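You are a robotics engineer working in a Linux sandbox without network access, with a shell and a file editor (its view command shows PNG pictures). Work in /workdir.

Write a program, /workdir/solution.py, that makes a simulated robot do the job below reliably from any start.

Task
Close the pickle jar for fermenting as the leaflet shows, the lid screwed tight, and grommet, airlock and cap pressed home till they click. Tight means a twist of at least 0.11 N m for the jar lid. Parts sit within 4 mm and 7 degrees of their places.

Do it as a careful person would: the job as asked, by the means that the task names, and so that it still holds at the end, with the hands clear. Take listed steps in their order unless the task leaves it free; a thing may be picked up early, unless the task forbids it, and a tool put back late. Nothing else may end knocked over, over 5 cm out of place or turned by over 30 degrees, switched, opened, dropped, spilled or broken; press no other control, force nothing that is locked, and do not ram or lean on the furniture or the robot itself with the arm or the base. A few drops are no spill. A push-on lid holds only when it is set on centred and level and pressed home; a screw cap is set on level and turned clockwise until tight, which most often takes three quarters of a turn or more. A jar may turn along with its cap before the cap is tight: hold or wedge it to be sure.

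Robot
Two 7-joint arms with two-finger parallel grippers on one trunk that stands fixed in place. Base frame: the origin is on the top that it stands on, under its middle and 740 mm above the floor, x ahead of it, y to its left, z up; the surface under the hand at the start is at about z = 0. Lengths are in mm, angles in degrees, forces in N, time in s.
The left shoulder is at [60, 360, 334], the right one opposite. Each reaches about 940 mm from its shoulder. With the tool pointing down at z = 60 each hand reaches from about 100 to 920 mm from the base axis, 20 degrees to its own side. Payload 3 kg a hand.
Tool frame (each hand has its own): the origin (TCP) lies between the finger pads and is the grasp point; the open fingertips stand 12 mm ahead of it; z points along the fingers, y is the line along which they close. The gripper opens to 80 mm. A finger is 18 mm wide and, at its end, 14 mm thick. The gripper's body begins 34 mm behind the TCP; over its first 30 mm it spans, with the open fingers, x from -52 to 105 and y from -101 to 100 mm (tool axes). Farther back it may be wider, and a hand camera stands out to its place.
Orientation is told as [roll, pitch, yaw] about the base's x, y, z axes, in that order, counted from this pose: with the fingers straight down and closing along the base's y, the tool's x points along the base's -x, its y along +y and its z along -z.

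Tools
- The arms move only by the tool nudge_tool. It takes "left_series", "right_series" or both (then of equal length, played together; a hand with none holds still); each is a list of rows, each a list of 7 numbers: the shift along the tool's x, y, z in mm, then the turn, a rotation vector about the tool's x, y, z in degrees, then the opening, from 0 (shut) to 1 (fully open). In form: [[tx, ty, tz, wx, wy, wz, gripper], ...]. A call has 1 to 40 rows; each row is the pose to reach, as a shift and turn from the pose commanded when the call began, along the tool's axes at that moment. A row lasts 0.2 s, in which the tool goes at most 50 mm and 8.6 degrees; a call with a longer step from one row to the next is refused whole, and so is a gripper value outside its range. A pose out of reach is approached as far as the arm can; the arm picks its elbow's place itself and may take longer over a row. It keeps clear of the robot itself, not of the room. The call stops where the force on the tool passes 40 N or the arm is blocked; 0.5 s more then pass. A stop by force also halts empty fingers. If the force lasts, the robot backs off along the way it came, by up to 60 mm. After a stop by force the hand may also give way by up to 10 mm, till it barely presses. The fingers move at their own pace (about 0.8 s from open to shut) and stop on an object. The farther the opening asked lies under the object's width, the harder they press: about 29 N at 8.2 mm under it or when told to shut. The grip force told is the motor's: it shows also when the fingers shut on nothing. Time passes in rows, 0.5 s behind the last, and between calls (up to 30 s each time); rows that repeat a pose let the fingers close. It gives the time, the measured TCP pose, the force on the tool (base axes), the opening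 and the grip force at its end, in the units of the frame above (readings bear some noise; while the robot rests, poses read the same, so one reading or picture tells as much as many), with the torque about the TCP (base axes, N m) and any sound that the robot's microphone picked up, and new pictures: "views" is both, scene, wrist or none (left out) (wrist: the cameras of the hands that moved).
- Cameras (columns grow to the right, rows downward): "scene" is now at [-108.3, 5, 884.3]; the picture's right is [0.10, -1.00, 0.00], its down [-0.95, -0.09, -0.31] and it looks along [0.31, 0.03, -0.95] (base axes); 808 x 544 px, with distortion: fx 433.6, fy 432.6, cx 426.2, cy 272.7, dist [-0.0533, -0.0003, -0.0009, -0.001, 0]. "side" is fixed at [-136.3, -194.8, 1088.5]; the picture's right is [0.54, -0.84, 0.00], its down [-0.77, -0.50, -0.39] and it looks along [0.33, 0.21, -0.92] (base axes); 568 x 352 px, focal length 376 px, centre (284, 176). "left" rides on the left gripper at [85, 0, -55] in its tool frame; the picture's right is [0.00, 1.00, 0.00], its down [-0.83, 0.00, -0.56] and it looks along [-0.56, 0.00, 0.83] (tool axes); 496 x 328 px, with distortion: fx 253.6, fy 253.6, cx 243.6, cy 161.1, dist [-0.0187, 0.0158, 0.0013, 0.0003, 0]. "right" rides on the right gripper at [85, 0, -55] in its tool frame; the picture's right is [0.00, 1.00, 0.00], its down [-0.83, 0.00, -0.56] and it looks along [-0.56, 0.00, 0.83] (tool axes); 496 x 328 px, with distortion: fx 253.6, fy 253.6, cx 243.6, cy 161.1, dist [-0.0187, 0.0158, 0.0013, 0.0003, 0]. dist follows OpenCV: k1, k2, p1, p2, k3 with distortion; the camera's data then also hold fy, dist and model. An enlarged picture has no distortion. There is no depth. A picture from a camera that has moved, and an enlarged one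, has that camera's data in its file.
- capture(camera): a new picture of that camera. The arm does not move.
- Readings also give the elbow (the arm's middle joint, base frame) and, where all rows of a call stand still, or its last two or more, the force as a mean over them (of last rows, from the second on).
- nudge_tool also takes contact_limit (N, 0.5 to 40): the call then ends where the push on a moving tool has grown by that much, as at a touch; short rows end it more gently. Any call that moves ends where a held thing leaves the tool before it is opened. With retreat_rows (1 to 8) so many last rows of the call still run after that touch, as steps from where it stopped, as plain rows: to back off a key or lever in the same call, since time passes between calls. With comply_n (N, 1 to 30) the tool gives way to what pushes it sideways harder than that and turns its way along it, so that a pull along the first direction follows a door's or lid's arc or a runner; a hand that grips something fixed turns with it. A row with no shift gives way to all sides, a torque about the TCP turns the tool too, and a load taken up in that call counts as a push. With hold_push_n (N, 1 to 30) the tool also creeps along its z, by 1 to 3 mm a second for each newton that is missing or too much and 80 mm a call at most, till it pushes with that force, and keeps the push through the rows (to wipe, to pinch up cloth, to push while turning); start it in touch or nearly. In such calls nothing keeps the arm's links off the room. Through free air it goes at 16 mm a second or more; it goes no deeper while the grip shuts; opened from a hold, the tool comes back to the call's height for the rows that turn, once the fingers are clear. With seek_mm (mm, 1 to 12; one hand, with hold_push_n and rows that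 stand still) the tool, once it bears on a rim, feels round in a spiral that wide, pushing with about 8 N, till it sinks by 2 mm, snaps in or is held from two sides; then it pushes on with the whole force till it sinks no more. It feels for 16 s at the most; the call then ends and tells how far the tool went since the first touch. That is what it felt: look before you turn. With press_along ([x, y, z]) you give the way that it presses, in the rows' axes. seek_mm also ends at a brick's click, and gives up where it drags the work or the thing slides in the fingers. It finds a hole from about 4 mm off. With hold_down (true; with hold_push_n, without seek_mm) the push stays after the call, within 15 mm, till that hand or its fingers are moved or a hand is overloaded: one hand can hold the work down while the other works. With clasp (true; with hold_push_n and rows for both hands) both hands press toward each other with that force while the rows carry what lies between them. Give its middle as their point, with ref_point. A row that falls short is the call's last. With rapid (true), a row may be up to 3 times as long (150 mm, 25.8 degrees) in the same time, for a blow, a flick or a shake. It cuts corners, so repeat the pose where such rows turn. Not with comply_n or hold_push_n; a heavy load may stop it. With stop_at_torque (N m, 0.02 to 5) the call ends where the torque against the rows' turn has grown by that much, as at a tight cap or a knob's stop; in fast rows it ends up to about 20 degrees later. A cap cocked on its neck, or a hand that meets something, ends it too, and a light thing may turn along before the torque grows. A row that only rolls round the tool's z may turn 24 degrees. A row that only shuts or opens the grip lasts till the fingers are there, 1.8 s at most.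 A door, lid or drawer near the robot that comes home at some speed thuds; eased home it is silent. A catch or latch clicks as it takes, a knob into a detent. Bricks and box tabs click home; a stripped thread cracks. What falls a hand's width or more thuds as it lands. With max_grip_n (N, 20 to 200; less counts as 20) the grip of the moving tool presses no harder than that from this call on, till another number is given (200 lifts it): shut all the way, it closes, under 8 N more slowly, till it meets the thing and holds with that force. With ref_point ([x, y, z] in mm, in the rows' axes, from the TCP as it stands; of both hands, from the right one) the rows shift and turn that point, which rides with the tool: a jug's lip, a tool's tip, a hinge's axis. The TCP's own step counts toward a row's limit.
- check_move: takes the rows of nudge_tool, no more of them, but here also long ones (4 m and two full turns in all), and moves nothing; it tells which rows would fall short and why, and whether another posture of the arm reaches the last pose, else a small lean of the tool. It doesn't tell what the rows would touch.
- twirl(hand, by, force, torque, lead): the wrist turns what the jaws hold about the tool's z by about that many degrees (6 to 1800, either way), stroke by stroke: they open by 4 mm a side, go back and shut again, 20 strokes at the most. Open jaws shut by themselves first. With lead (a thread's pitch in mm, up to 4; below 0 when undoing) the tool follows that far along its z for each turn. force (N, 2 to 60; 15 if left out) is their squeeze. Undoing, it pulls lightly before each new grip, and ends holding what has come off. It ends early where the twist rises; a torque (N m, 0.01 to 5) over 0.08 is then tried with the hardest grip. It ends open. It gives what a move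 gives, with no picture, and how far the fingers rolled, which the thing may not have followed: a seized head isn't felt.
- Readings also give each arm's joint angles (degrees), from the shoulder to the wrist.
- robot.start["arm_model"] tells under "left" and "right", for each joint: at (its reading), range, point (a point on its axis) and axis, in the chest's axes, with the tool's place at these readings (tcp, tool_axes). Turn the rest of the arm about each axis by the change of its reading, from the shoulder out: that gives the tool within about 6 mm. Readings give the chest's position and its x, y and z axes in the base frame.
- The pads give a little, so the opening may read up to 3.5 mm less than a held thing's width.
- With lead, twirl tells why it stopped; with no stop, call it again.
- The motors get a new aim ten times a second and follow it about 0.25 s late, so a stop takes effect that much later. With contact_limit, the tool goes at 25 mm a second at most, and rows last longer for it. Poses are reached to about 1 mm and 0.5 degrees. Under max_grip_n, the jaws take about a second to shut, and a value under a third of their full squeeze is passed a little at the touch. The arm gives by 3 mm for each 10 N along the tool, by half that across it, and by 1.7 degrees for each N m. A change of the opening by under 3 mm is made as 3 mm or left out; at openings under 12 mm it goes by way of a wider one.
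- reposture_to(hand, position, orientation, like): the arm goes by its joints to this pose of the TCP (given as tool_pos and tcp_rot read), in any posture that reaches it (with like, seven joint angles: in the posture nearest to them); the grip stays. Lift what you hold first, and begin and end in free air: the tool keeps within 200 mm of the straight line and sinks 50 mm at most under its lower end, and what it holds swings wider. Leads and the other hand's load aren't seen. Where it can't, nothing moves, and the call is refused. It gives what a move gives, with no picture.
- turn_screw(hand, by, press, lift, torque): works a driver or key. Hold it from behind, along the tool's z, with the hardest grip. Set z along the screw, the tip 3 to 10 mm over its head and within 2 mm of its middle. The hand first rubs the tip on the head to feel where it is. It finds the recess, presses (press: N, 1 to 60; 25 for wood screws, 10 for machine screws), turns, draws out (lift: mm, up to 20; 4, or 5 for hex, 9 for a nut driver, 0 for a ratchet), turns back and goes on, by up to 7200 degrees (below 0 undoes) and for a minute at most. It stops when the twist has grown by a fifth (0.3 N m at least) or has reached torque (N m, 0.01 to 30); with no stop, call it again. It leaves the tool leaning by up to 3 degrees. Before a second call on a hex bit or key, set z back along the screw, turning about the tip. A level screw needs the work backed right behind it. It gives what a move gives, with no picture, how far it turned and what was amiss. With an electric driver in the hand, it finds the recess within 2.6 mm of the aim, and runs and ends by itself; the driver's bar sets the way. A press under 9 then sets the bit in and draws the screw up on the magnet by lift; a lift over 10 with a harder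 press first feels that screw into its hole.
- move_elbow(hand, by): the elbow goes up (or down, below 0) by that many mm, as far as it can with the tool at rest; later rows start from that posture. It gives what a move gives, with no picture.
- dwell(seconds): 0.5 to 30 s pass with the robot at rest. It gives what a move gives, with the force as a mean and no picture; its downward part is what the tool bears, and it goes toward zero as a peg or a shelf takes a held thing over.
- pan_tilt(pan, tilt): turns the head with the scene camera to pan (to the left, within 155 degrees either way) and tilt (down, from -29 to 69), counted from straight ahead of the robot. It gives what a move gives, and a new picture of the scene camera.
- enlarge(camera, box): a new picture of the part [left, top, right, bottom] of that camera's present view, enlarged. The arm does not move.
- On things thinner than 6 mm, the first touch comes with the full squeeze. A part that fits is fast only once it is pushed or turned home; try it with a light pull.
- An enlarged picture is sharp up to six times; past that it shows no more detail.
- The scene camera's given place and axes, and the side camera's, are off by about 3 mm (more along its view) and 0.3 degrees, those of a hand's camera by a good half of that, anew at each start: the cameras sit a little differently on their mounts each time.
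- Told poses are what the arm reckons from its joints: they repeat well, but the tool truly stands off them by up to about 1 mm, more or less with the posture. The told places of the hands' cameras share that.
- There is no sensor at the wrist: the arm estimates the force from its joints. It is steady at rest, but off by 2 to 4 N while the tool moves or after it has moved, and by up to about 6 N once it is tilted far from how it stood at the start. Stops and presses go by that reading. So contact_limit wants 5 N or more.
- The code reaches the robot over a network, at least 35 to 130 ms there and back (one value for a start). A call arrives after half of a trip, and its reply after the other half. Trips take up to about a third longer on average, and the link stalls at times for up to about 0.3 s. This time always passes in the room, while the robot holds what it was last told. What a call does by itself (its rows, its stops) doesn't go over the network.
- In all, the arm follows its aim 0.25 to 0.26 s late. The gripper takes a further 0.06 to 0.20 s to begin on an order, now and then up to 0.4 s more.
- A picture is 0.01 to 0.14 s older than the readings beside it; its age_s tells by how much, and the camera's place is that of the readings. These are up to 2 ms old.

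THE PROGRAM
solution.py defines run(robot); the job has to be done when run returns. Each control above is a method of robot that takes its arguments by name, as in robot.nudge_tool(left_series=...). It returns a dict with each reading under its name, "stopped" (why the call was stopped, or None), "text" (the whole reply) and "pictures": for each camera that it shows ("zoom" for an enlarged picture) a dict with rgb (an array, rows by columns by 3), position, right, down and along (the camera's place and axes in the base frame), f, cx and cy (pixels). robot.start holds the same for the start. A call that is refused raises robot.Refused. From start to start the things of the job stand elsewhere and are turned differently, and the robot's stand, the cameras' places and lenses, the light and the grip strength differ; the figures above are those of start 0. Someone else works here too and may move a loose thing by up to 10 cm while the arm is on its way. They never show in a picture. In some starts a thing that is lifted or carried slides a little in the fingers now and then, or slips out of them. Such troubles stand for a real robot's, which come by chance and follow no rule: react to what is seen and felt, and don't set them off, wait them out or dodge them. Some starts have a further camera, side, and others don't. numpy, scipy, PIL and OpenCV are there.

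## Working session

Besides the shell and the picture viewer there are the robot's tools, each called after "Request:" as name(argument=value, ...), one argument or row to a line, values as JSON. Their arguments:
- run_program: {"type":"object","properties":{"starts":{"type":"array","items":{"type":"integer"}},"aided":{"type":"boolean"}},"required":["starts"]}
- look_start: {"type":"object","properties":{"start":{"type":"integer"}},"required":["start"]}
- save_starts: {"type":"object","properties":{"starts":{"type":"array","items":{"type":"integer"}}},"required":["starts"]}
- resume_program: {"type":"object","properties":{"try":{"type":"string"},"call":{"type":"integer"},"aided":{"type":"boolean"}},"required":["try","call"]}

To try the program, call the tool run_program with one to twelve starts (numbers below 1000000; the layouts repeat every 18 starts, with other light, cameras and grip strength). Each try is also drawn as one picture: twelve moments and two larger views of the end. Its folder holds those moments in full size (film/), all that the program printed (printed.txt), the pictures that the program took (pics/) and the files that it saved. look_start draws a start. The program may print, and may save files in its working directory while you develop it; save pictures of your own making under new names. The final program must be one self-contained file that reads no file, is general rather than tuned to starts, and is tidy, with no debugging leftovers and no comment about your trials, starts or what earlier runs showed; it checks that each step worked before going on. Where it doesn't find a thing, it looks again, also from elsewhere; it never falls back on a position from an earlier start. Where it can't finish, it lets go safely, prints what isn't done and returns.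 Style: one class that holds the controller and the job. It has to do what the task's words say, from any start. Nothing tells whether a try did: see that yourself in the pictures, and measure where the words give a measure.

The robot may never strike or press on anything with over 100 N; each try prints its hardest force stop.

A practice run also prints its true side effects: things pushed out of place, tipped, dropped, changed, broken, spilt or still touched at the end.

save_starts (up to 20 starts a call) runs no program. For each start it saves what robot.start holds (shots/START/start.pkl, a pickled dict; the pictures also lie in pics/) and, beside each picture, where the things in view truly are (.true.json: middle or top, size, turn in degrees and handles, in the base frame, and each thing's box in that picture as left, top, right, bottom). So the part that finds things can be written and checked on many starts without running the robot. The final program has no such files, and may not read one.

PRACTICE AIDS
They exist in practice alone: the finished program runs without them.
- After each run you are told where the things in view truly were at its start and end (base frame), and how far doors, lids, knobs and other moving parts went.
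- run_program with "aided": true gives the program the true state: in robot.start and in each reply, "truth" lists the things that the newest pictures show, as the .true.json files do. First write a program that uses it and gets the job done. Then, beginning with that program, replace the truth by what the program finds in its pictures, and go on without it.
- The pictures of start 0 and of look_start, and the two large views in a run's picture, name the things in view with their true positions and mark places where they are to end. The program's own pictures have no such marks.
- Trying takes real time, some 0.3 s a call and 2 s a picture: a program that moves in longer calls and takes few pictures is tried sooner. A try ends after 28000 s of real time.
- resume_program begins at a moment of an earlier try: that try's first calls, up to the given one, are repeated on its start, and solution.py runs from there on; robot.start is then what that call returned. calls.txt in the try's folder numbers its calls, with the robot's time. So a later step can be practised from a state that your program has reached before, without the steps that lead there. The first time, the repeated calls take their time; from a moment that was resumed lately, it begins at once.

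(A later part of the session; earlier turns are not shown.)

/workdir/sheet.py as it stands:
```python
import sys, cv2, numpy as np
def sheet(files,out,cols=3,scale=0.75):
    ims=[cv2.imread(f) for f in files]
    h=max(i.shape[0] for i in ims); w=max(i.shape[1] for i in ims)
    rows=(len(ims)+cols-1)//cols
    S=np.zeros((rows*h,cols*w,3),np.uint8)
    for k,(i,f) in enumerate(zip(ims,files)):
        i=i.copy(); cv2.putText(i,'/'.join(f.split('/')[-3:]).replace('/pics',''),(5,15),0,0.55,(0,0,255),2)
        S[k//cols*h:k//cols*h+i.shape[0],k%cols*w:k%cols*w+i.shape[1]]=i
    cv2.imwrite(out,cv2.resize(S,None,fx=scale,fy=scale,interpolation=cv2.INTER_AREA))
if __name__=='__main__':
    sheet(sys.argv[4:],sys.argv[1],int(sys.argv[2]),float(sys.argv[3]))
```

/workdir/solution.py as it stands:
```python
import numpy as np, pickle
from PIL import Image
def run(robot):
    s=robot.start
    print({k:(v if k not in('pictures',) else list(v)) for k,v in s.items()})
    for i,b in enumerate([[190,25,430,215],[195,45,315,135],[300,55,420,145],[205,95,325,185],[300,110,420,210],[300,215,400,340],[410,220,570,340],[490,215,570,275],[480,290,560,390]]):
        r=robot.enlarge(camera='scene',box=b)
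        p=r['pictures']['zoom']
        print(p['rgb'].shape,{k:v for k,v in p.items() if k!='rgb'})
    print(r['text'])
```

View /workdir/v/a.png

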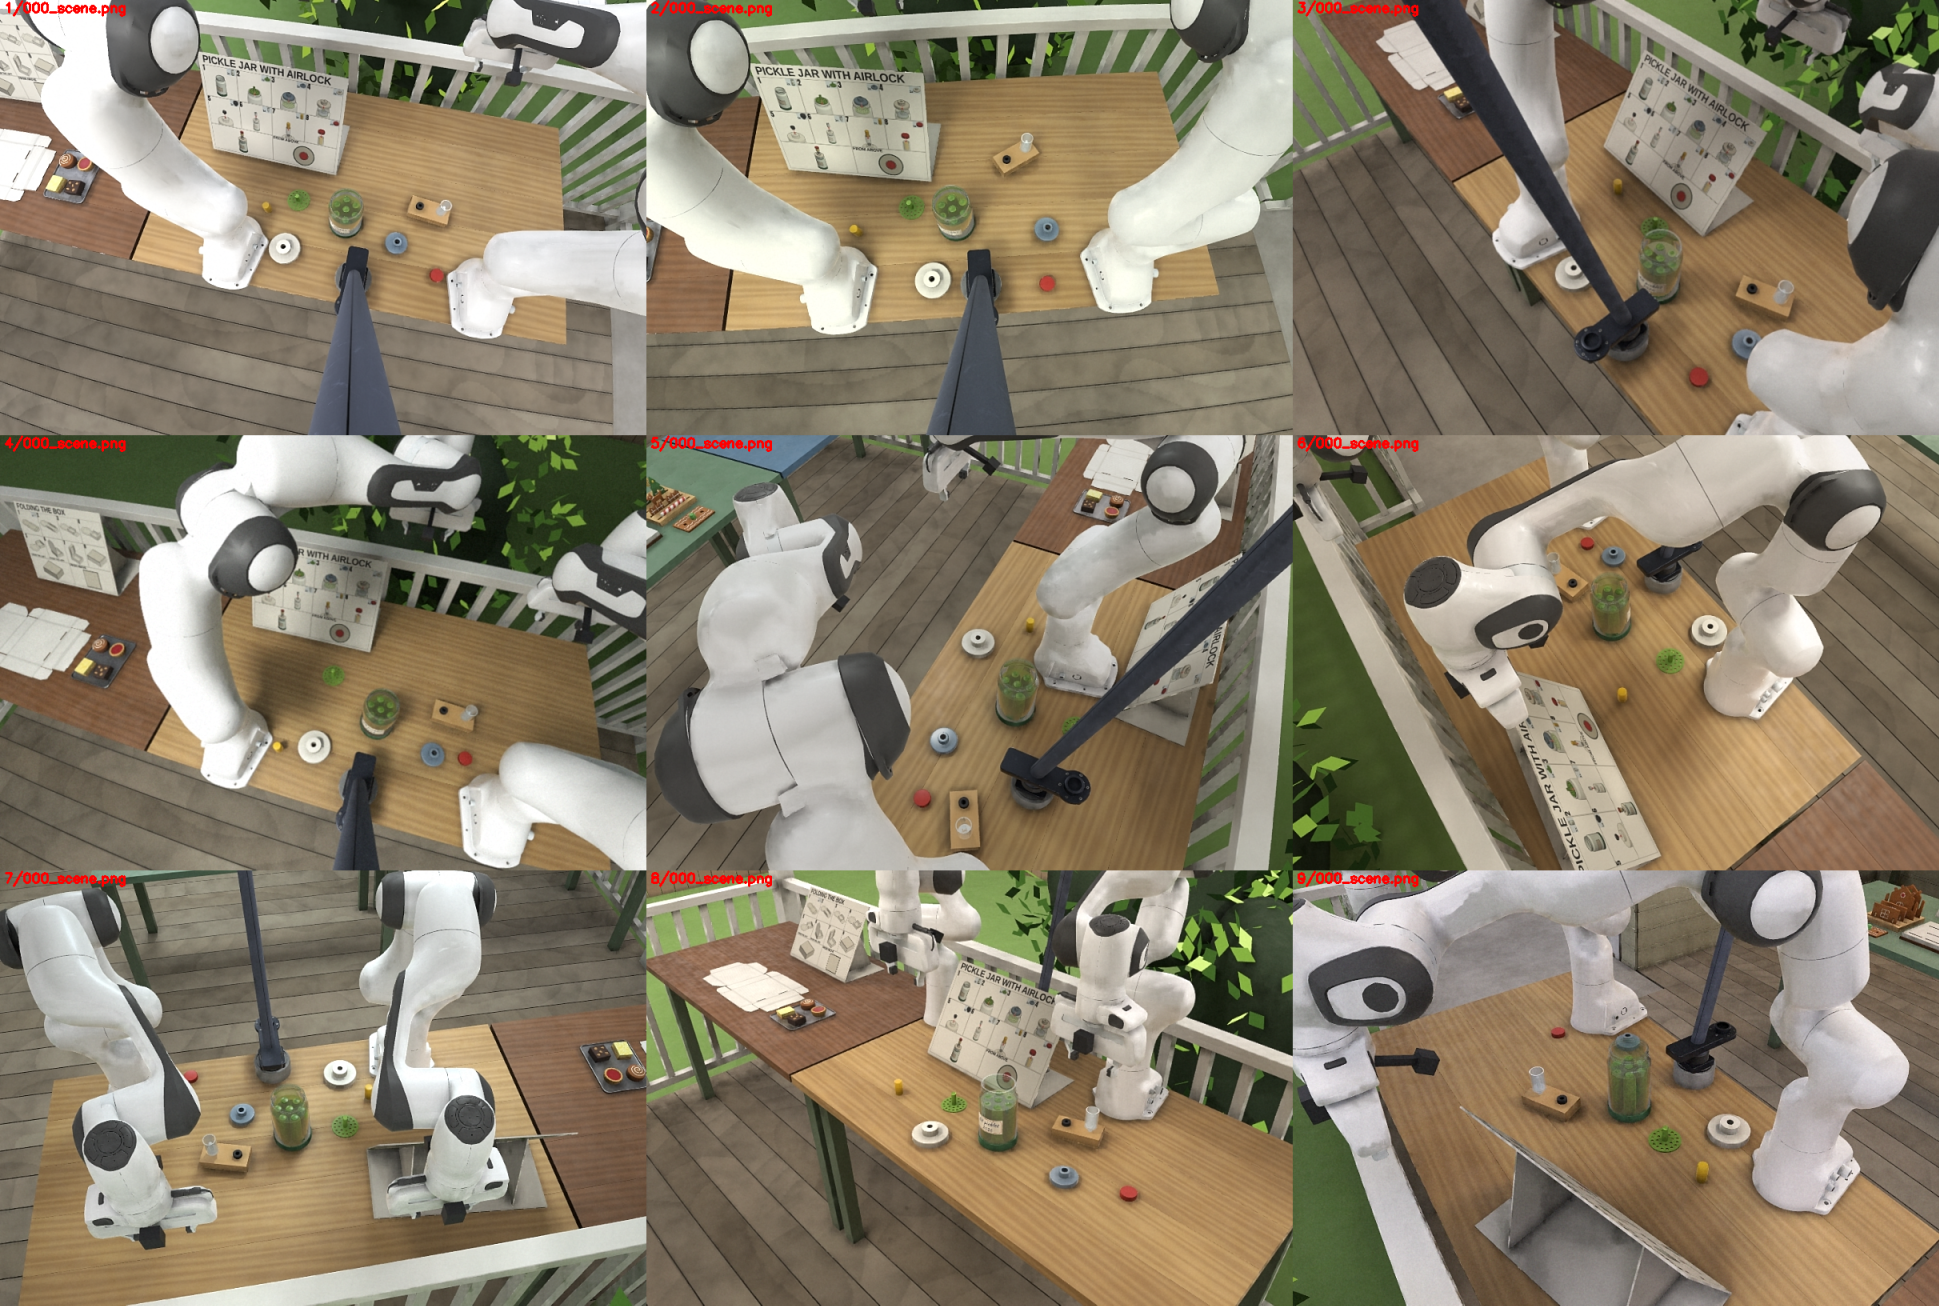

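View /workdir/v/b.png

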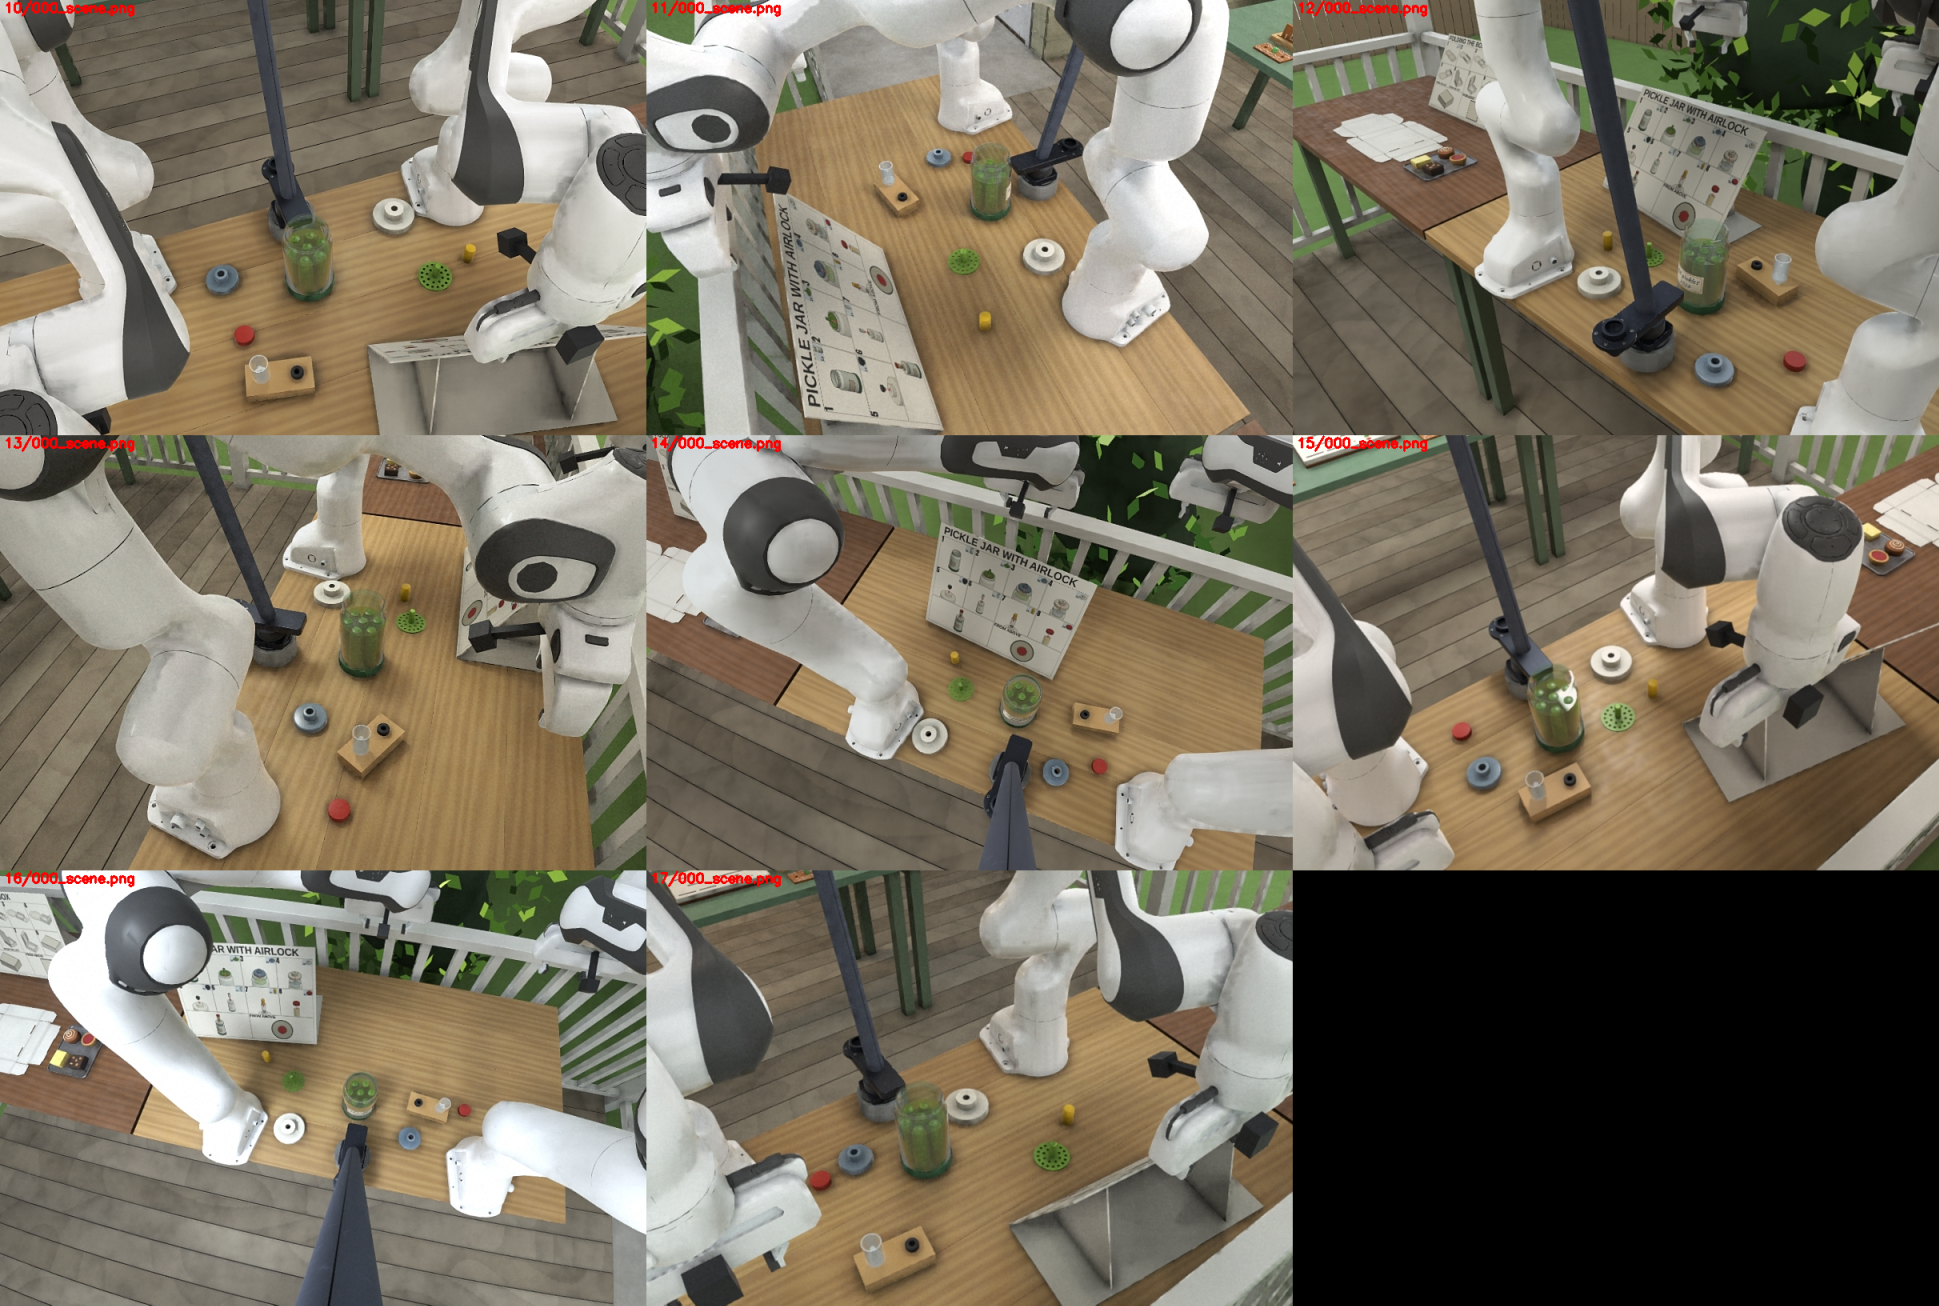

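```bash
cd /workdir; python3 - <<'E'
import pickle,json,glob
for i in range(18):
    s=pickle.load(open(f'shots/{i}/start.pkl','rb'))
    T={}
    for f in glob.glob(f'shots/{i}/pics/*.true.json'):
        for t in json.load(open(f))['things']: T[t['name']]=t
    print(i,s['left_tool_pos'],s['left_tcp_rot'],s['right_tool_pos'],s.get('head pan, tilt'),s['pictures']['scene']['position'],s['pictures']['scene']['f'],s['pictures']['scene']['rgb'].shape,s['pictures'].get('side',{}).get('position'), s['chest position'], s['arm_model']['left']['point'][0], s['arm_model']['right']['point'][0], s['pictures']['left']['f'],s['pictures']['left']['rgb'].shape)
    print('    ',' '.join(f"{n.split()[-1]}={[int(x) for x in t['centre']]}" for n,t in sorted(T.items())), T['leaflet']['yaw'])
    if i==0: S0={n:t['size'] for n,t in T.items()}
    for n,t in T.items():
        if S0.get(n)!=t['size']: print('   size',n,t['size'])
print({k:v for k,v in s['pictures']['left'].items() if k!='rgb'})
print(s['text'])
E
```

```text
0 [481.4, 57.6, 393.5] [0.0, 0.0, -0.1] [444.6, -353.7, 322.5] [5.5, 71.8] [-108.3    5.   884.3] 433.6 (544, 808, 3) [-136.3 -194.8 1088.5] [0.0, -0.0, 333.8] [60.0, 360.0, 0.0] [60.0, -360.0, 0.0] 253.6 (328, 496, 3)
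     airlock=[256, -204, 49] bell=[226, 256, 22] cap=[-1, -196, 7] lid=[82, 215, 17] leaflet=[444, 295, 133] block=[248, -175, 14] jar=[163, -6, 85] press=[198, 158, 20] grommet=[239, -144, 29] weight=[103, -149, 15] -97.0
1 [615.8, 216.1, 367.5] [0.0, 0.0, 0.0] [505.8, -248.7, 330.1] [10.9, 71.7] [-108.9    9.8  884.4] 382.3 (544, 808, 3) [ 427.5  -43.5 1098.7] [0.1, 0.0, 334.2] [60.0, 360.0, 0.0] [60.0, -360.0, 0.0] 253.6 (328, 496, 3)
     airlock=[241, -219, 49] bell=[162, 293, 22] cap=[57, -234, 7] lid=[52, 213, 17] leaflet=[421, 316, 133] block=[245, -190, 14] jar=[165, 52, 85] press=[211, 209, 20] grommet=[249, -158, 29] weight=[129, -106, 15] -93.0
2 [626.4, 191.7, 306.1] [0.0, -0.1, 0.0] [694.4, -360.1, 306.2] [-4.2, 71.5] [-107.8   -3.8  884.6] 426.5 (544, 808, 3) [ 189.8 -261.3 1238.8] [0.1, 0.1, 334.1] [60.0, 360.0, 0.0] [60.0, -360.0, 0.0] 253.6 (328, 496, 3)
     airlock=[371, -149, 49] bell=[166, 321, 22] cap=[-5, -168, 7] lid=[24, 122, 17] leaflet=[432, 312, 133] jar=[173, 55, 85] press=[230, 177, 20] grommet=[342, -94, 29] weight=[138, -184, 15] -100.0
3 [610.6, 146.4, 377.7] [0.0, 0.0, 0.0] [498.7, -206.3, 313.5] None [-234.9 -295.3  906.9] 554.6 (544, 808, 3) [ 334.4  -91.3 1084.2] [-0.1, 0.0, 334.2] [60.0, 360.0, 0.0] [60.0, -360.0, 0.0] 253.6 (328, 496, 3)
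     airlock=[307, -164, 49] bell=[256, 333, 22] cap=[58, -163, 7] lid=[13, 197, 17] leaflet=[424, 283, 133] block=[295, -137, 14] jar=[140, 48, 85] press=[248, 177, 20] grommet=[282, -107, 29] weight=[185, -183, 15] -92.0
4 [604.5, -20.0, 358.6] [0.0, 0.0, 0.0] [440.8, -372.4, 316.5] [15.3, 60.3] [-96.   17.5 896.3] 382.7 (544, 808, 3) [ 179.   134.6 1127.6] [0.0, 0.0, 334.0] [60.0, 360.0, 0.0] [60.0, -360.0, 0.0] 253.6 (328, 496, 3)
     airlock=[263, -254, 49] bell=[44, 239, 22] cap=[152, -273, 7] lid=[75, 144, 17] leaflet=[514, 272, 133] block=[265, -224, 14] jar=[190, -10, 85] press=[307, 155, 20] grommet=[268, -192, 29] weight=[140, -182, 15] -90.0
5 [534.9, -49.3, 304.9] [0.0, -0.1, 0.1] [396.7, -437.7, 404.0] None [-48.6 343.7 986. ] 550.4 (544, 808, 3) [  445.3 -1418.3   748.5] [0.0, -0.2, 334.0] [60.0, 360.0, 0.0] [60.0, -360.0, 0.0] 253.6 (328, 496, 3)Traceback (most recent call last):
  File "<stdin>", line 8, in <module>
KeyError: 'leaflet'
```

Request:
look_start(
  start=5,
)

```text
time: 0.0
left_tool_pos: [534.9, -49.3, 304.9]
left_tcp_rot: [0.0, -0.1, 0.1]
left_force: [0.0, 0.0, 0.0]
left_moment: [0.0, 0.0, 0.0]
left_width: 79.9
left_grip_force: 0.0
left_joint angles: [32.6, 15.0, 9.0, 103.0, -2.7, 62.1, 42.6]
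left_elbow: [188.1, 262.9, 618.0]
right_tool_pos: [396.7, -437.7, 404.0]
right_tcp_rot: [0.0, 0.0, 0.0]
right_force: [0.0, 0.0, 0.0]
right_moment: [0.0, 0.0, 0.0]
right_width: 79.9
right_grip_force: 0.1
right_joint angles: [-10.4, -39.0, -2.1, 144.1, -1.4, 74.9, -11.7]
right_elbow: [-72.9, -339.1, 631.0]
chest position: [0.0, -0.2, 334.0]
chest axes: [[1.0, 0.0, 0.0], [0.0, 1.0, 0.0], [0.0, 0.0, 1.0]]
pictures: runs/003_start5/pics/000_scene.png, runs/003_start5/pics/000_right.png, runs/003_start5/pics/000_left.png, runs/003_start5/pics/000_side.png
```

```bash
cd /workdir; python3 - <<'E'
import pickle,json,glob
for i in range(18):
    s=pickle.load(open(f'shots/{i}/start.pkl','rb'))
    T={}
    for f in glob.glob(f'shots/{i}/pics/*.true.json'):
        for t in json.load(open(f))['things']: T[t['name']]=t
    if i==0: S0={n:t['size'] for n,t in T.items()}
    if i<5: continue
    print(i,s['left_tool_pos'],s['right_tool_pos'],s.get('head pan, tilt'),s['pictures']['scene']['position'],s['pictures']['scene']['f'],s['pictures'].get('side',{}).get('position'), s['chest position'], s['arm_model']['left']['point'][0], s['arm_model']['right']['point'][0], s['pictures']['left']['f'],s['pictures']['left']['rgb'].shape)
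    print('    ',' '.join(f"{n.split()[-1]}={[int(x) for x in t['centre']]}" for n,t in sorted(T.items())), T.get('leaflet',{}).get('yaw'))
    for n,t in T.items():
        if S0.get(n)!=t['size']: print('   size',n,t['size'])
print({k:v for k,v in s['pictures']['left'].items() if k!='rgb'})
E
python3 sheet.py v/a.png 2 1 runs/003_start5/pics/000_{scene,side,left,right}.png
```

```text
5 [534.9, -49.3, 304.9] [396.7, -437.7, 404.0] None [-48.6 343.7 986. ] 550.4 [  445.3 -1418.3   748.5] [0.0, -0.2, 334.0] [60.0, 360.0, 0.0] [60.0, -360.0, 0.0] 253.6 (328, 496, 3)
     airlock=[91, 158, 49] bell=[176, -425, 22] cap=[213, 127, 7] lid=[286, -315, 17] jar=[114, -169, 85] press=[-45, -179, 20] grommet=[121, 104, 29] weight=[235, -16, 15] None
6 [530.2, 212.1, 352.1] [630.4, -276.6, 378.2] None [ 539.3  614.3 1073.5] 608.4 [-605.7 -541.6  425.7] [-0.0, -0.2, 334.0] [60.0, 360.0, 0.0] [60.0, -360.0, 0.0] 253.6 (328, 496, 3)
     airlock=[232, -169, 49] bell=[292, 226, 22] cap=[101, -222, 7] lid=[8, 204, 17] leaflet=[491, 339, 133] jar=[196, 41, 85] press=[138, 211, 20] grommet=[217, -109, 29] weight=[68, -139, 15] -99.0
7 [640.2, 265.6, 330.2] [603.4, -218.8, 336.4] None [1051.5   21.9 1264.5] 718.7 [-445.1 -484.5  587.6] [-0.1, 0.1, 333.9] [60.0, 360.0, 0.0] [60.0, -360.0, 0.0] 253.6 (328, 496, 3)
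     airlock=[265, -174, 49] bell=[138, 247, 22] cap=[-10, -231, 7] lid=[53, 183, 17] leaflet=[422, 408, 133] jar=[229, 28, 85] press=[224, 167, 20] grommet=[282, -114, 29] weight=[145, -97, 15] -96.0
8 [374.8, 453.5, 315.0] [484.8, 10.0, 401.5] None [1216.1  990.9  920.2] 718.7 [ 872.6   21.1 1410.3] [-0.1, -0.0, 333.9] [60.0, 360.0, 0.0] [60.0, -360.0, 0.0] 253.6 (328, 496, 3)
     airlock=[242, 386, 49] bell=[452, -109, 22] cap=[342, 568, 7] lid=[515, 97, 17] block=[252, 358, 14] jar=[404, 225, 85] press=[382, 39, 20] grommet=[264, 328, 29] weight=[401, 432, 15] None
9 [685.0, 126.3, 315.4] [534.0, -291.2, 341.2] None [665.  693.  764.3] 616.9 [ -23.9 -123.6 1135.2] [0.1, 0.0, 333.8] [60.0, 360.0, 0.0] [60.0, -360.0, 0.0] 253.6 (328, 496, 3)
     airlock=[347, -133, 49] bell=[197, 256, 22] cap=[182, -356, 7] lid=[65, 193, 17] leaflet=[458, 284, 133] block=[334, -106, 14] jar=[195, 5, 85] press=[190, 131, 20] grommet=[320, -77, 29] weight=[53, -207, 15] -76.0
10 [555.3, 146.6, 403.0] [561.7, -345.0, 323.8] None [ 751.  -170.6  997.5] 718.7 [-479.8 -608.8  567.3] [-0.2, 0.1, 333.9] [60.0, 360.0, 0.0] [60.0, -360.0, 0.0] 253.6 (328, 496, 3)
     airlock=[326, -158, 49] bell=[213, 316, 22] cap=[223, -166, 7] lid=[57, 216, 17] leaflet=[468, 224, 133] block=[333, -129, 14] jar=[148, -10, 85] press=[227, 234, 20] grommet=[339, -97, 29] weight=[86, -176, 15] -105.0
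11 [623.6, 200.9, 344.0] [465.4, -268.3, 319.7] None [462.4 679.6 799. ] 552.6 [-378.9 -544.7  399.8] [-0.2, -0.1, 334.0] [60.0, 360.0, 0.0] [60.0, -360.0, 0.0] 253.6 (328, 496, 3)
     airlock=[345, -139, 49] bell=[286, 302, 22] cap=[115, -172, 7] lid=[98, 205, 17] leaflet=[521, 240, 133] block=[338, -110, 14] jar=[139, 13, 85] press=[262, 139, 20] grommet=[331, -78, 29] weight=[192, -204, 15] -92.0
12 [603.4, 315.0, 384.8] [478.3, -240.7, 371.3] None [-469.2 -387.4  670. ] 609.5 [-1000.   -771.3  1035.3] [-0.0, 0.1, 334.0] [60.0, 360.0, 0.0] [60.0, -360.0, 0.0] 253.6 (328, 496, 3)
     airlock=[298, -101, 49] bell=[182, 270, 22] cap=[148, -215, 7] lid=[74, 191, 17] leaflet=[445, 269, 133] block=[306, -72, 14] jar=[178, 8, 85] press=[217, 175, 20] grommet=[314, -41, 29] weight=[39, -119, 15] -100.0
13 [591.8, 149.9, 360.7] [474.9, -254.6, 320.8] None [ 320.3 -666.1  775.6] 592.9 [ -41.1   46.4 1085.7] [-0.2, -0.0, 333.9] [60.0, 360.0, 0.0] [60.0, -360.0, 0.0] 253.6 (328, 496, 3)
     airlock=[243, -223, 49] bell=[254, 242, 22] cap=[230, -331, 7] lid=[77, 210, 17] leaflet=[487, 284, 133] block=[258, -197, 14] jar=[193, 16, 85] press=[282, 162, 20] grommet=[274, -169, 29] weight=[129, -160, 15] -89.0
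14 [505.7, 156.3, 358.9] [592.0, -218.2, 384.1] [20.9, 64.6] [-102.8   21.9  891.4] 421.0 [ -65.2 -162.4 1127.3] [-0.1, 0.0, 334.1] [60.0, 360.0, 0.0] [60.0, -360.0, 0.0] 253.6 (328, 496, 3)
     airlock=[214, -198, 49] bell=[237, 248, 22] cap=[95, -209, 7] lid=[12, 223, 17] leaflet=[399, 167, 133] jar=[162, 33, 85] press=[163, 199, 20] grommet=[204, -136, 29] weight=[42, -109, 15] -97.0
15 [527.8, 84.2, 400.6] [459.3, -395.7, 379.8] None [ 756.3 -283.1  973.2] 718.7 [-777.9 -623.4 1532.7] [0.1, -0.0, 334.0] [60.0, 360.0, 0.0] [60.0, -360.0, 0.0] 253.6 (328, 496, 3)
     airlock=[260, -130, 49] bell=[186, 188, 22] cap=[33, -178, 7] lid=[67, 167, 17] leaflet=[421, 373, 133] jar=[150, -20, 85] press=[189, 96, 20] grommet=[268, -69, 29] weight=[146, -186, 15] -103.0
16 [520.5, 24.4, 331.2] [463.4, -401.9, 339.6] [11.2, 70.8] [-107.8   10.4  885.2] 378.8 [   4.3 -238.  1175.9] [0.1, -0.0, 334.1] [60.0, 360.0, 0.0] [60.0, -360.0, 0.0] 253.6 (328, 496, 3)
     airlock=[182, -224, 49] bell=[250, 321, 22] cap=[202, -308, 7] lid=[44, 195, 17] jar=[157, 11, 85] press=[193, 223, 20] grommet=[189, -163, 29] weight=[85, -154, 15] None
17 [610.8, 165.0, 347.0] [479.2, -355.2, 383.8] None [ 817.7 -292.2  865.4] 718.7 [-105.    64.4 1077.5] [-0.0, 0.0, 334.1] [60.0, 360.0, 0.0] [60.0, -360.0, 0.0] 253.6 (328, 496, 3)
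     airlock=[336, -183, 49] bell=[259, 284, 22] cap=[114, -189, 7] lid=[109, 137, 17] leaflet=[504, 241, 133] block=[339, -153, 14] jar=[178, 1, 85] press=[310, 201, 20] grommet=[343, -121, 29] weight=[105, -114, 15] -96.0
{'position': array([525.4, 165.6, 401.1]), 'right': array([-1.1e-03,  1.0e+00,  1.0e-04]), 'down': array([8.276e-01, 7.000e-04, 5.614e-01]), 'along': array([ 5.614e-01,  7.000e-04, -8.276e-01]), 'f': 253.6, 'cx': 243.6, 'cy': 161.1, 'fy': 253.6, 'dist': array([-0.0187,  0.0158,  0.0013,  0.0003,  0.    ]), 'model': 'radial', 'age_s': 0.033}
```

View /workdir/v/a.png

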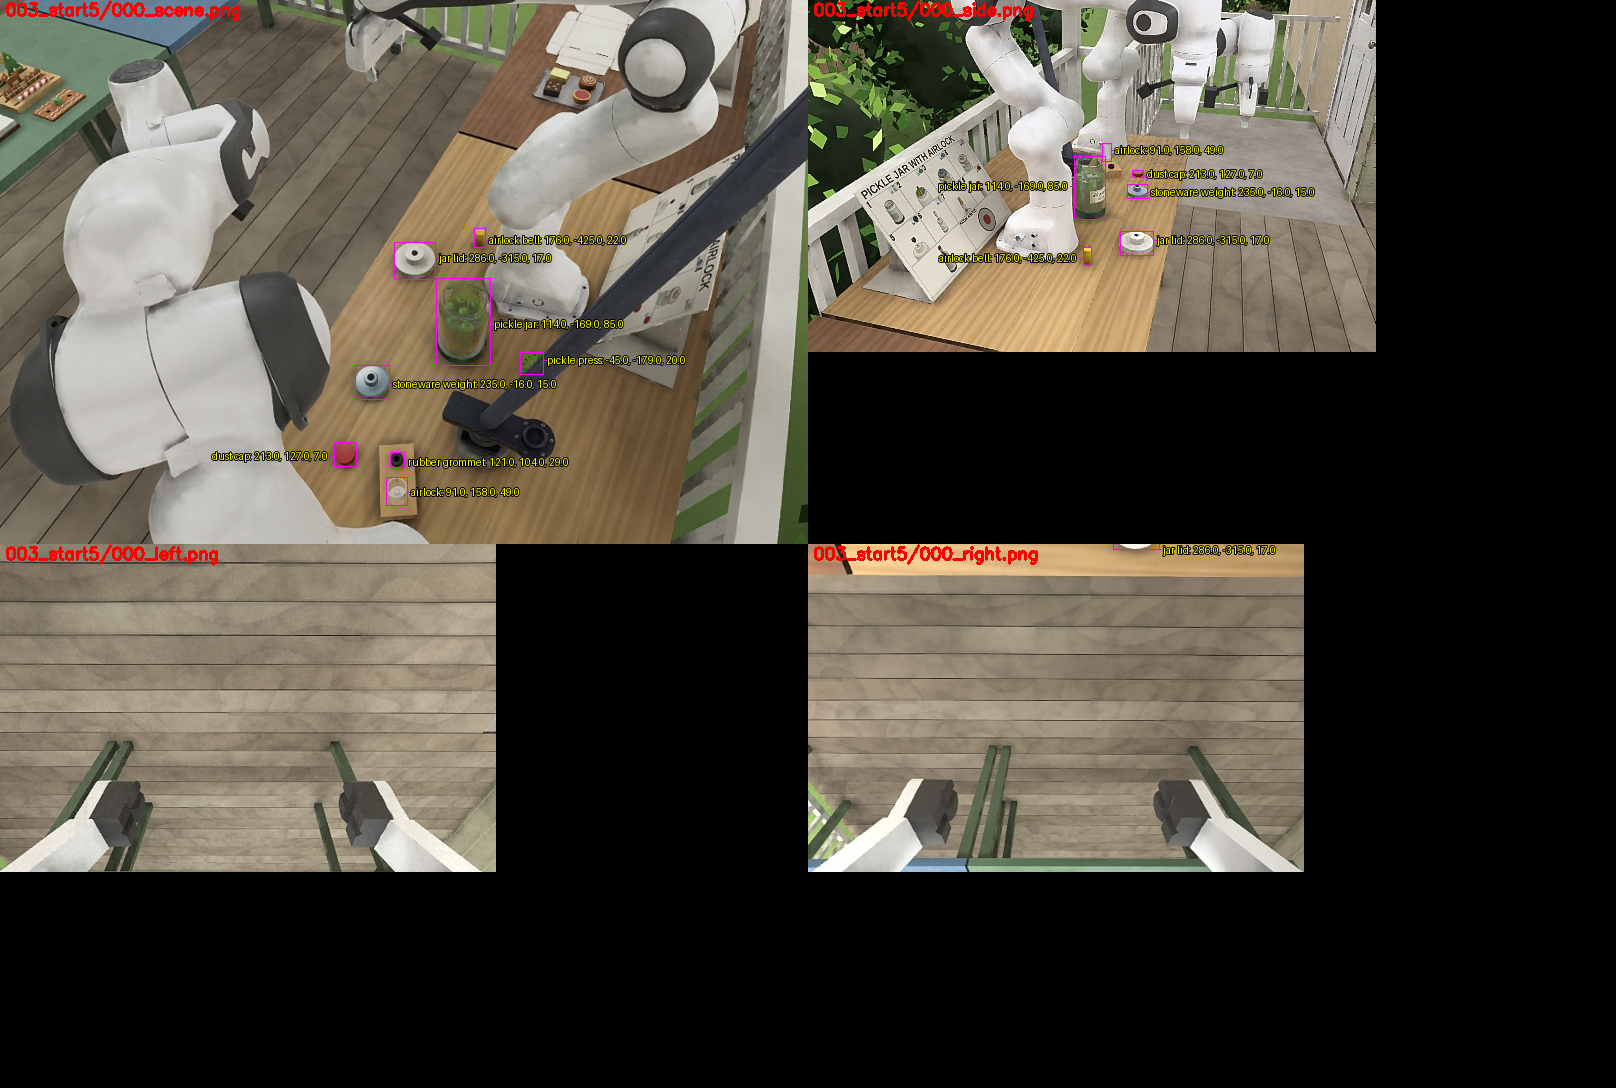

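```bash
cd /workdir
cat > base.py <<'E'
import numpy as np, pickle, time, json
from scipy.spatial.transform import Rotation as Rot
R0=np.diag([-1.,1,-1])
def rpy2R(r): return Rot.from_euler('xyz',r,degrees=True).as_matrix()@R0
def R2rpy(R): return Rot.from_matrix(R@R0).as_euler('xyz',degrees=True)
class B:
    def __init__(s,robot):
        s.r=robot; s.last=robot.start; s.w={h:min(1,s.last[h+'_width']/80) for h in('left','right')}
        s.cmd={h:s.pose(h) for h in ('left','right')}
    def pose(s,h): return np.array(s.last[h+'_tool_pos']),rpy2R(s.last[h+'_tcp_rot'])
    def rows(s,h,p,R,step=40,ang=7,g=None,n=None):
        p0,Rr=s.cmd[h]; d=Rr.T@(np.array(p,float)-p0); w=Rot.from_matrix(Rr.T@R).as_rotvec(degrees=True)
        n=n or max(1,int(np.ceil(max(np.linalg.norm(d)/step,np.linalg.norm(w)/ang))))
        g=s.w[h] if g is None else g
        return [[*(d*k/n).tolist(),*(w*k/n).tolist(),g] for k in range(1,n+1)]
    def go(s,h,p,R,g=None,hold=1,step=40,say=True,**k):
        rows=s.rows(h,p,R,g=g,step=step); rows+=[rows[-1]]*hold
        t=time.time()
        s.last=s.r.nudge_tool(**{h+'_series':rows},**k)
        if g is not None: s.w[h]=g
        s.cmd[h]=(np.array(p,float),R) if not s.last['stopped'] else s.pose(h)
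        if say: s.say(h,'go %s'%np.round(p,1))
        return s.last
    def say(s,h,tag=''):
        l=s.last
        print(tag,h,'t',l['time'],l[h+'_tool_pos'],l[h+'_tcp_rot'],'F',l[h+'_force'],'M',l[h+'_moment'],'w',l[h+'_width'],l[h+'_grip_force'],'q',l[h+'_joint angles'],'STOP' if l['stopped'] else '',l['stopped'] or '')
        ex=[x for x in l['text'].split('\n') if not x.startswith(('left_','right_','time','chest','head'))]
        if ex: print('    ',ex)
    def repo(s,h,p,R,like=None):
        k={} if like is None else {'like':[float(x) for x in like]}
        s.last=s.r.reposture_to(hand=h,position=[float(x) for x in p],orientation=R2rpy(R).tolist(),**k)
        s.cmd[h]=(np.array(p,float),R); s.say(h,'repo')
    def check(s,h,poses):
        rows=[s.rows(h,p,R,n=1)[0] for p,R in poses]
        t=time.time(); r=s.r.check_move(**{h+'_series':rows}); print('check %.2fs'%(time.time()-t),{k:v for k,v in r.items() if k!='pictures'}); return r
def Y(yaw,pitch=0,roll=0): return rpy2R([roll,pitch,yaw])
E
cat > e.py <<'E'
def run(robot):
    b=B(robot)
    r=robot.enlarge(camera='right',box=[60,200,200,300]); print(r['pictures']['zoom']['rgb'].shape)
    b.check('right',[([300,-200,330],Y(0))])
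    b.check('right',[([300,-200,330],Y(0)),([-1,-196,330],Y(0)),([-1,-196,10],Y(0))])
    b.check('right',[([300,-200,330],Y(0)),([103,-149,330],Y(90)),([103,-149,25],Y(90))])
    b.check('left',[([300,200,330],Y(0)),([82,215,330],Y(-90)),([82,215,25],Y(-90))])
    b.check('left',[([300,200,330],Y(0)),([200,100,330],Y(-90)),([-1,-196,330],Y(-90)),([-1,-196,10],Y(-90))])
    t=time.time(); b.repo('left',[200,700,420],Y(70)); print(time.time()-t)
    t=time.time(); b.go('right',[330,-150,330],Y(0)); print(time.time()-t)
    b.go('right',[330,-150,330],Y(0))
    t=time.time(); b.go('right',[330,-50,330],Y(0,34),views='both'); print(time.time()-t)
    print(b.last['text'])
    b.go('right',[330,-50,330],Y(0,34),g=0,views='wrist')
    r=robot.enlarge(camera='right',box=[180,200,320,300])
    b.go('right',[330,-50,330],Y(0,34),g=0.5,views='wrist')
    b.check('right',[([82,215,330],Y(90)),([82,215,25],Y(90))])
    b.check('right',[([82,215,330],Y(0)),([82,215,25],Y(0))])
    b.check('right',[([200,100,330],Y(90)),([82,215,330],Y(130)),([82,215,25],Y(130))])
E
cat base.py e.py > solution.py
```

```text
(no output)
```

Request:
run_program(
  starts=[0],
  aided=true,
)

```text
start 0: the program ran to its end; ended at 11 s after 16 calls; force stops 0; side effects: none; picture: runs/004_start0/film.png
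truly, at the start (base frame, mm): pickle jar middle [163.0, -6.0, 85.0], turned -72.0 degrees; pickle press middle [198.0, 158.0, 20.0], turned -67.0 degrees; stoneware weight middle [103.0, -149.0, 15.0], turned -62.0 degrees; airlock bell middle [226.0, 256.0, 22.0], turned -84.0 degrees; jar lid middle [82.0, 215.0, 17.0], turned -102.0 degrees; rubber grommet middle [239.0, -144.0, 29.0], turned -74.0 degrees; airlock middle [256.0, -204.0, 49.0], turned -74.0 degrees; dust cap middle [-1.0, -196.0, 7.0], turned -63.0 degrees; leaflet middle [444.0, 295.0, 133.0], turned -97.0 degrees; parts block middle [248.0, -175.0, 14.0], turned -74.0 degrees
truly, at the end (base frame, mm): pickle jar middle [163.0, -6.0, 85.0], turned -72.0 degrees; pickle press middle [198.0, 158.0, 20.0], turned -67.0 degrees; stoneware weight middle [103.0, -149.0, 15.0], turned -62.0 degrees; airlock bell middle [226.0, 256.0, 22.0], turned -84.0 degrees; jar lid middle [82.0, 215.0, 17.0], turned -102.0 degrees; rubber grommet middle [239.0, -144.0, 29.0], turned -74.0 degrees; airlock middle [256.0, -204.0, 49.0], turned -74.0 degrees; dust cap middle [-1.0, -196.0, 7.0], turned -63.0 degrees; parts block middle [248.0, -175.0, 14.0], turned -74.0 degrees; leaflet middle [444.0, 295.0, 133.0], turned -97.0 degrees
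': 0, 'foot_top_z': [19.0, 38.0]}, {'name': 'airlock', 'centre': [256.0, -204.0, 49.0], 'size': [32.0, 32.0, 82.0], 'yaw': -74.0, 'tilt': 0, 'foot_top_z': [8.0, 90.0]}, {'name': 'dust cap', 'centre': [-1.0, -196.0, 7.0], 'size': [38.0, 38.0, 13.0], 'yaw': -63.0, 'tilt': 0, 'foot_top_z': [0.0, 13.0]}, {'name': 'parts block', 'centre': [248.0, -175.0, 14.0], 'size': [120.0, 60.0, 28.0], 'yaw': -74.0, 'tilt': 0, 'foot_top_z': [0.0, 28.0]}, {'name': 'leaflet', 'centre': [444.0, 295.0, 133.0], 'size': [420.0, 193.0, 265.0], 'yaw': -97.0, 'tilt': 0, 'foot_top_z': [0.0, 265.0]}]}
check 1.16s {'stopped': None, 'text': 'right hand would fall short: row 2, 3 (row 2: the arm would meet the other arm; short by 60.0 mm and 15.0 degrees; no clear posture reaches the last pose from here; it does with the tool turned by [11.0, 10.0, 0.0] degrees about the base axes)', 'right hand would fall short': 'row 2, 3 (row 2: the arm would meet the other arm; short by 60.0 mm and 15.0 degrees; no clear posture reaches the last pose from here; it does with the tool turned by [11.0, 10.0, 0.0] degrees about the base axes)', 'truth': [{'name': 'pickle jar', 'centre': [163.0, -6.0, 85.0], 'size': [99.0, 98.0, 170.0], 'yaw': -72.0, 'tilt': 0, 'foot_top_z': [0.0, 170.0]}, {'name': 'pickle press', 'centre': [198.0, 158.0, 20.0], 'size': [70.0, 70.0, 40.0], 'yaw': -67.0, 'tilt': 0, 'foot_top_z': [0.0, 40.0]}, {'name': 'stoneware weight', 'centre': [103.0, -149.0, 15.0], 'size': [66.0, 66.0, 29.0], 'yaw': -62.0, 'tilt': 0, 'foot_top_z': [0.0, 29.0]}, {'name': 'airlock bell', 'centre': [226.0, 256.0, 22.0], 'size': [22.0, 22.0, 43.0], 'yaw': -84.0, 'tilt': 0, 'foot_top_z': [0.0, 43.0]}, {'name': 'jar lid', 'centre': [82.0, 215.0, 17.0], 'size': [91.0, 89.0, 34.0], 'yaw': -102.0, 'tilt': 0, 'foot_top_z': [0.0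, 34.0]}, {'name': 'rubber grommet', 'centre': [239.0, -144.0, 29.0], 'size': [23.0, 22.0, 19.0], 'yaw': -74.0, 'tilt': 0, 'foot_top_z': [19.0, 38.0]}, {'name': 'airlock', 'centre': [256.0, -204.0, 49.0], 'size': [32.0, 32.0, 82.0], 'yaw': -74.0, 'tilt': 0, 'foot_top_z': [8.0, 90.0]}, {'name': 'dust cap', 'centre': [-1.0, -196.0, 7.0], 'size': [38.0, 38.0, 13.0], 'yaw': -63.0, 'tilt': 0, 'foot_top_z': [0.0, 13.0]}, {'name': 'parts block', 'centre': [248.0, -175.0, 14.0], 'size': [120.0, 60.0, 28.0], 'yaw': -74.0, 'tilt': 0, 'foot_top_z': [0.0, 28.0]}, {'name': 'leaflet', 'centre': [444.0, 295.0, 133.0], 'size': [420.0, 193.0, 265.0], 'yaw': -97.0, 'tilt': 0, 'foot_top_z': [0.0, 265.0]}]}
```

```bash
cd /workdir; sed -i "s/{k:v for k,v in r.items() if k!='pictures'}/r['text']/" base.py; sed -e "s/, 'truth.*//" -e "s/, 'right hand would.*//" -e "s/, 'left hand would.*//" runs/004_start0/printed.txt | cut -c1-420; ls runs/004_start0/pics | grep png; python3 sheet.py v/a.png 3 1 $(ls runs/004_start0/pics/*.png | grep -v -e 000_ -e scene -e side)
```

```text
(324, 496, 3)
check 0.21s {'stopped': None, 'text': 'every row is in reach', 'every row is in reach': ''
check 1.02s {'stopped': None, 'text': "right hand would fall short: row 3 (row 3: the arm would meet the robot's body; short by 307.0 mm and 0.0 degrees; no clear posture reaches the last pose from here; it does with the tool turned by [-30.0, 0.0, 0.0] degrees about the base axes)"
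check 1.14s {'stopped': None, 'text': 'right hand would fall short: row 3 (row 3: joint 2, 4 at its end (1 is at the shoulder); short by 227.0 mm and 0.0 degrees; another posture of the arm reaches the last pose)'
check 1.22s {'stopped': None, 'text': "left hand would fall short: row 3 (row 3: the arm would meet the robot's body; short by 304.0 mm and 0.0 degrees; no clear posture reaches the last pose from here)"
check 1.99s {'stopped': None, 'text': 'left hand would fall short: row 3, 4 (row 3: the arm would meet the other arm; short by 53.0 mm and 0.0 degrees; another posture of the arm reaches the last pose)'
repo left t 3.1 [201.7, 699.5, 419.8] [-0.1, 0.1, 70.1] F [-0.5, -1.4, -0.8] M [-0.09, -0.07, 0.05] w 80.0 0.1 q [-14.8, -47.7, -39.0, 137.2, -27.8, 84.1, 29.8]  
5.584402799606323
go [ 330 -150  330] right t 5.0 [329.8, -149.8, 329.4] [-0.2, 0.0, 0.0] F [-0.7, -0.6, -0.5] M [0.09, -0.08, 0.18] w 80.0 0.0 q [15.2, -39.9, 21.0, 153.6, 14.5, 65.2, 25.3]  
     ["right joints allow a turn about the tool's z of: [120.0, -300.0]"]
3.6470532417297363
go [ 330 -150  330] right t 6.0 [329.9, -149.9, 329.5] [-0.1, 0.0, 0.1] F [-0.6, -0.5, -0.5] M [0.09, -0.06, 0.17] w 80.0 0.0 q [15.2, -39.9, 20.9, 153.6, 14.5, 65.2, 25.3]  
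     ["right joints allow a turn about the tool's z of: [120.0, -300.0]"]
go [330 -50 330] right t 7.8 [329.8, -49.8, 329.6] [0.0, 33.7, 0.2] F [-0.9, -2.0, 2.2] M [0.07, -0.23, -0.08] w 80.0 0.1 q [16.2, -8.0, 21.9, 126.4, 22.5, 89.4, 31.1]  
     ["right joints allow a turn about the tool's z of: [90.0, -240.0]"]
4.87464165687561
time: 7.8
left_tool_pos: [201.6, 699.6, 419.8]
left_tcp_rot: [-0.1, 0.1, 70.1]
left_force: [0.2, -0.6, -0.8]
left_moment: [-0.19, -0.03, 0.04]
left_width: 80.0
left_grip_force: 0.0
left_joint angles: [-14.8, -47.8, -39.0, 137.2, -27.8, 84.1, 29.8]
left_elbow: [-137.9, 361.0, 594.1]
right_tool_pos: [329.8, -49.8, 329.6]
right_tcp_rot: [0.0, 33.7, 0.2]
right_force: [-0.9, -2.0, 2.2]
right_moment: [0.07, -0.23, -0.08]
right_width: 80.0
right_grip_force: 0.1
right_joint angles: [16.2, -8.0, 21.9, 126.4, 22.5, 89.4, 31.1]
right_elbow: [82.0, -321.0, 658.0]
right joints allow a turn about the tool's z of: [90.0, -240.0]
chest position: [0.1, -0.0, 333.8]
chest axes: [[1.0, 0.0001, 0.0], [-0.0001, 1.0, 0.0], [0.0, 0.0, 1.0]]
head pan, tilt: [5.5, 71.8]
go [330 -50 330] right t 9.6 [329.9, -49.9, 329.7] [0.0, 34.0, 0.1] F [-0.4, -1.4, 0.5] M [0.04, -0.12, 0.02] w 0.0 22.5 q [16.2, -7.8, 21.9, 126.3, 22.6, 89.7, 31.1]  
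     ["right joints allow a turn about the tool's z of: [90.0, -240.0]"]
go [330 -50 330] right t 11.0 [329.9, -49.9, 329.6] [0.0, 34.0, 0.1] F [-0.2, -1.5, 0.4] M [0.04, -0.09, 0.03] w 40.0 0.1 q [16.2, -7.8, 21.9, 126.3, 22.6, 89.6, 31.1]  
     ["right joints allow a turn about the tool's z of: [90.0, -240.0]"]
check 1.09s {'stopped': None, 'text': 'right hand would fall short: row 1, 2 (row 1: the arm would meet the other arm; short by 68.0 mm and 18.0 degrees; no clear posture reaches the last pose from here; it does with the tool turned by [11.0, 11.0, 0.0] degrees about the base axes)'
check 1.08s {'stopped': None, 'text': 'right hand would fall short: row 1, 2 (row 1: the arm would meet the other arm; short by 85.0 mm and 8.0 degrees; no clear posture reaches the last pose from here)'
check 1.16s {'stopped': None, 'text': 'right hand would fall short: row 2, 3 (row 2: the arm would meet the other arm; short by 60.0 mm and 15.0 degrees; no clear posture reaches the last pose from here; it does with the tool turned by [11.0, 10.0, 0.0] degrees about the base axes)'
000_left.png
000_right.png
000_scene.png
000_side.png
001_zoom.png
011_right.png
011_scene.png
012_right.png
013_zoom.png
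014_right.png
```

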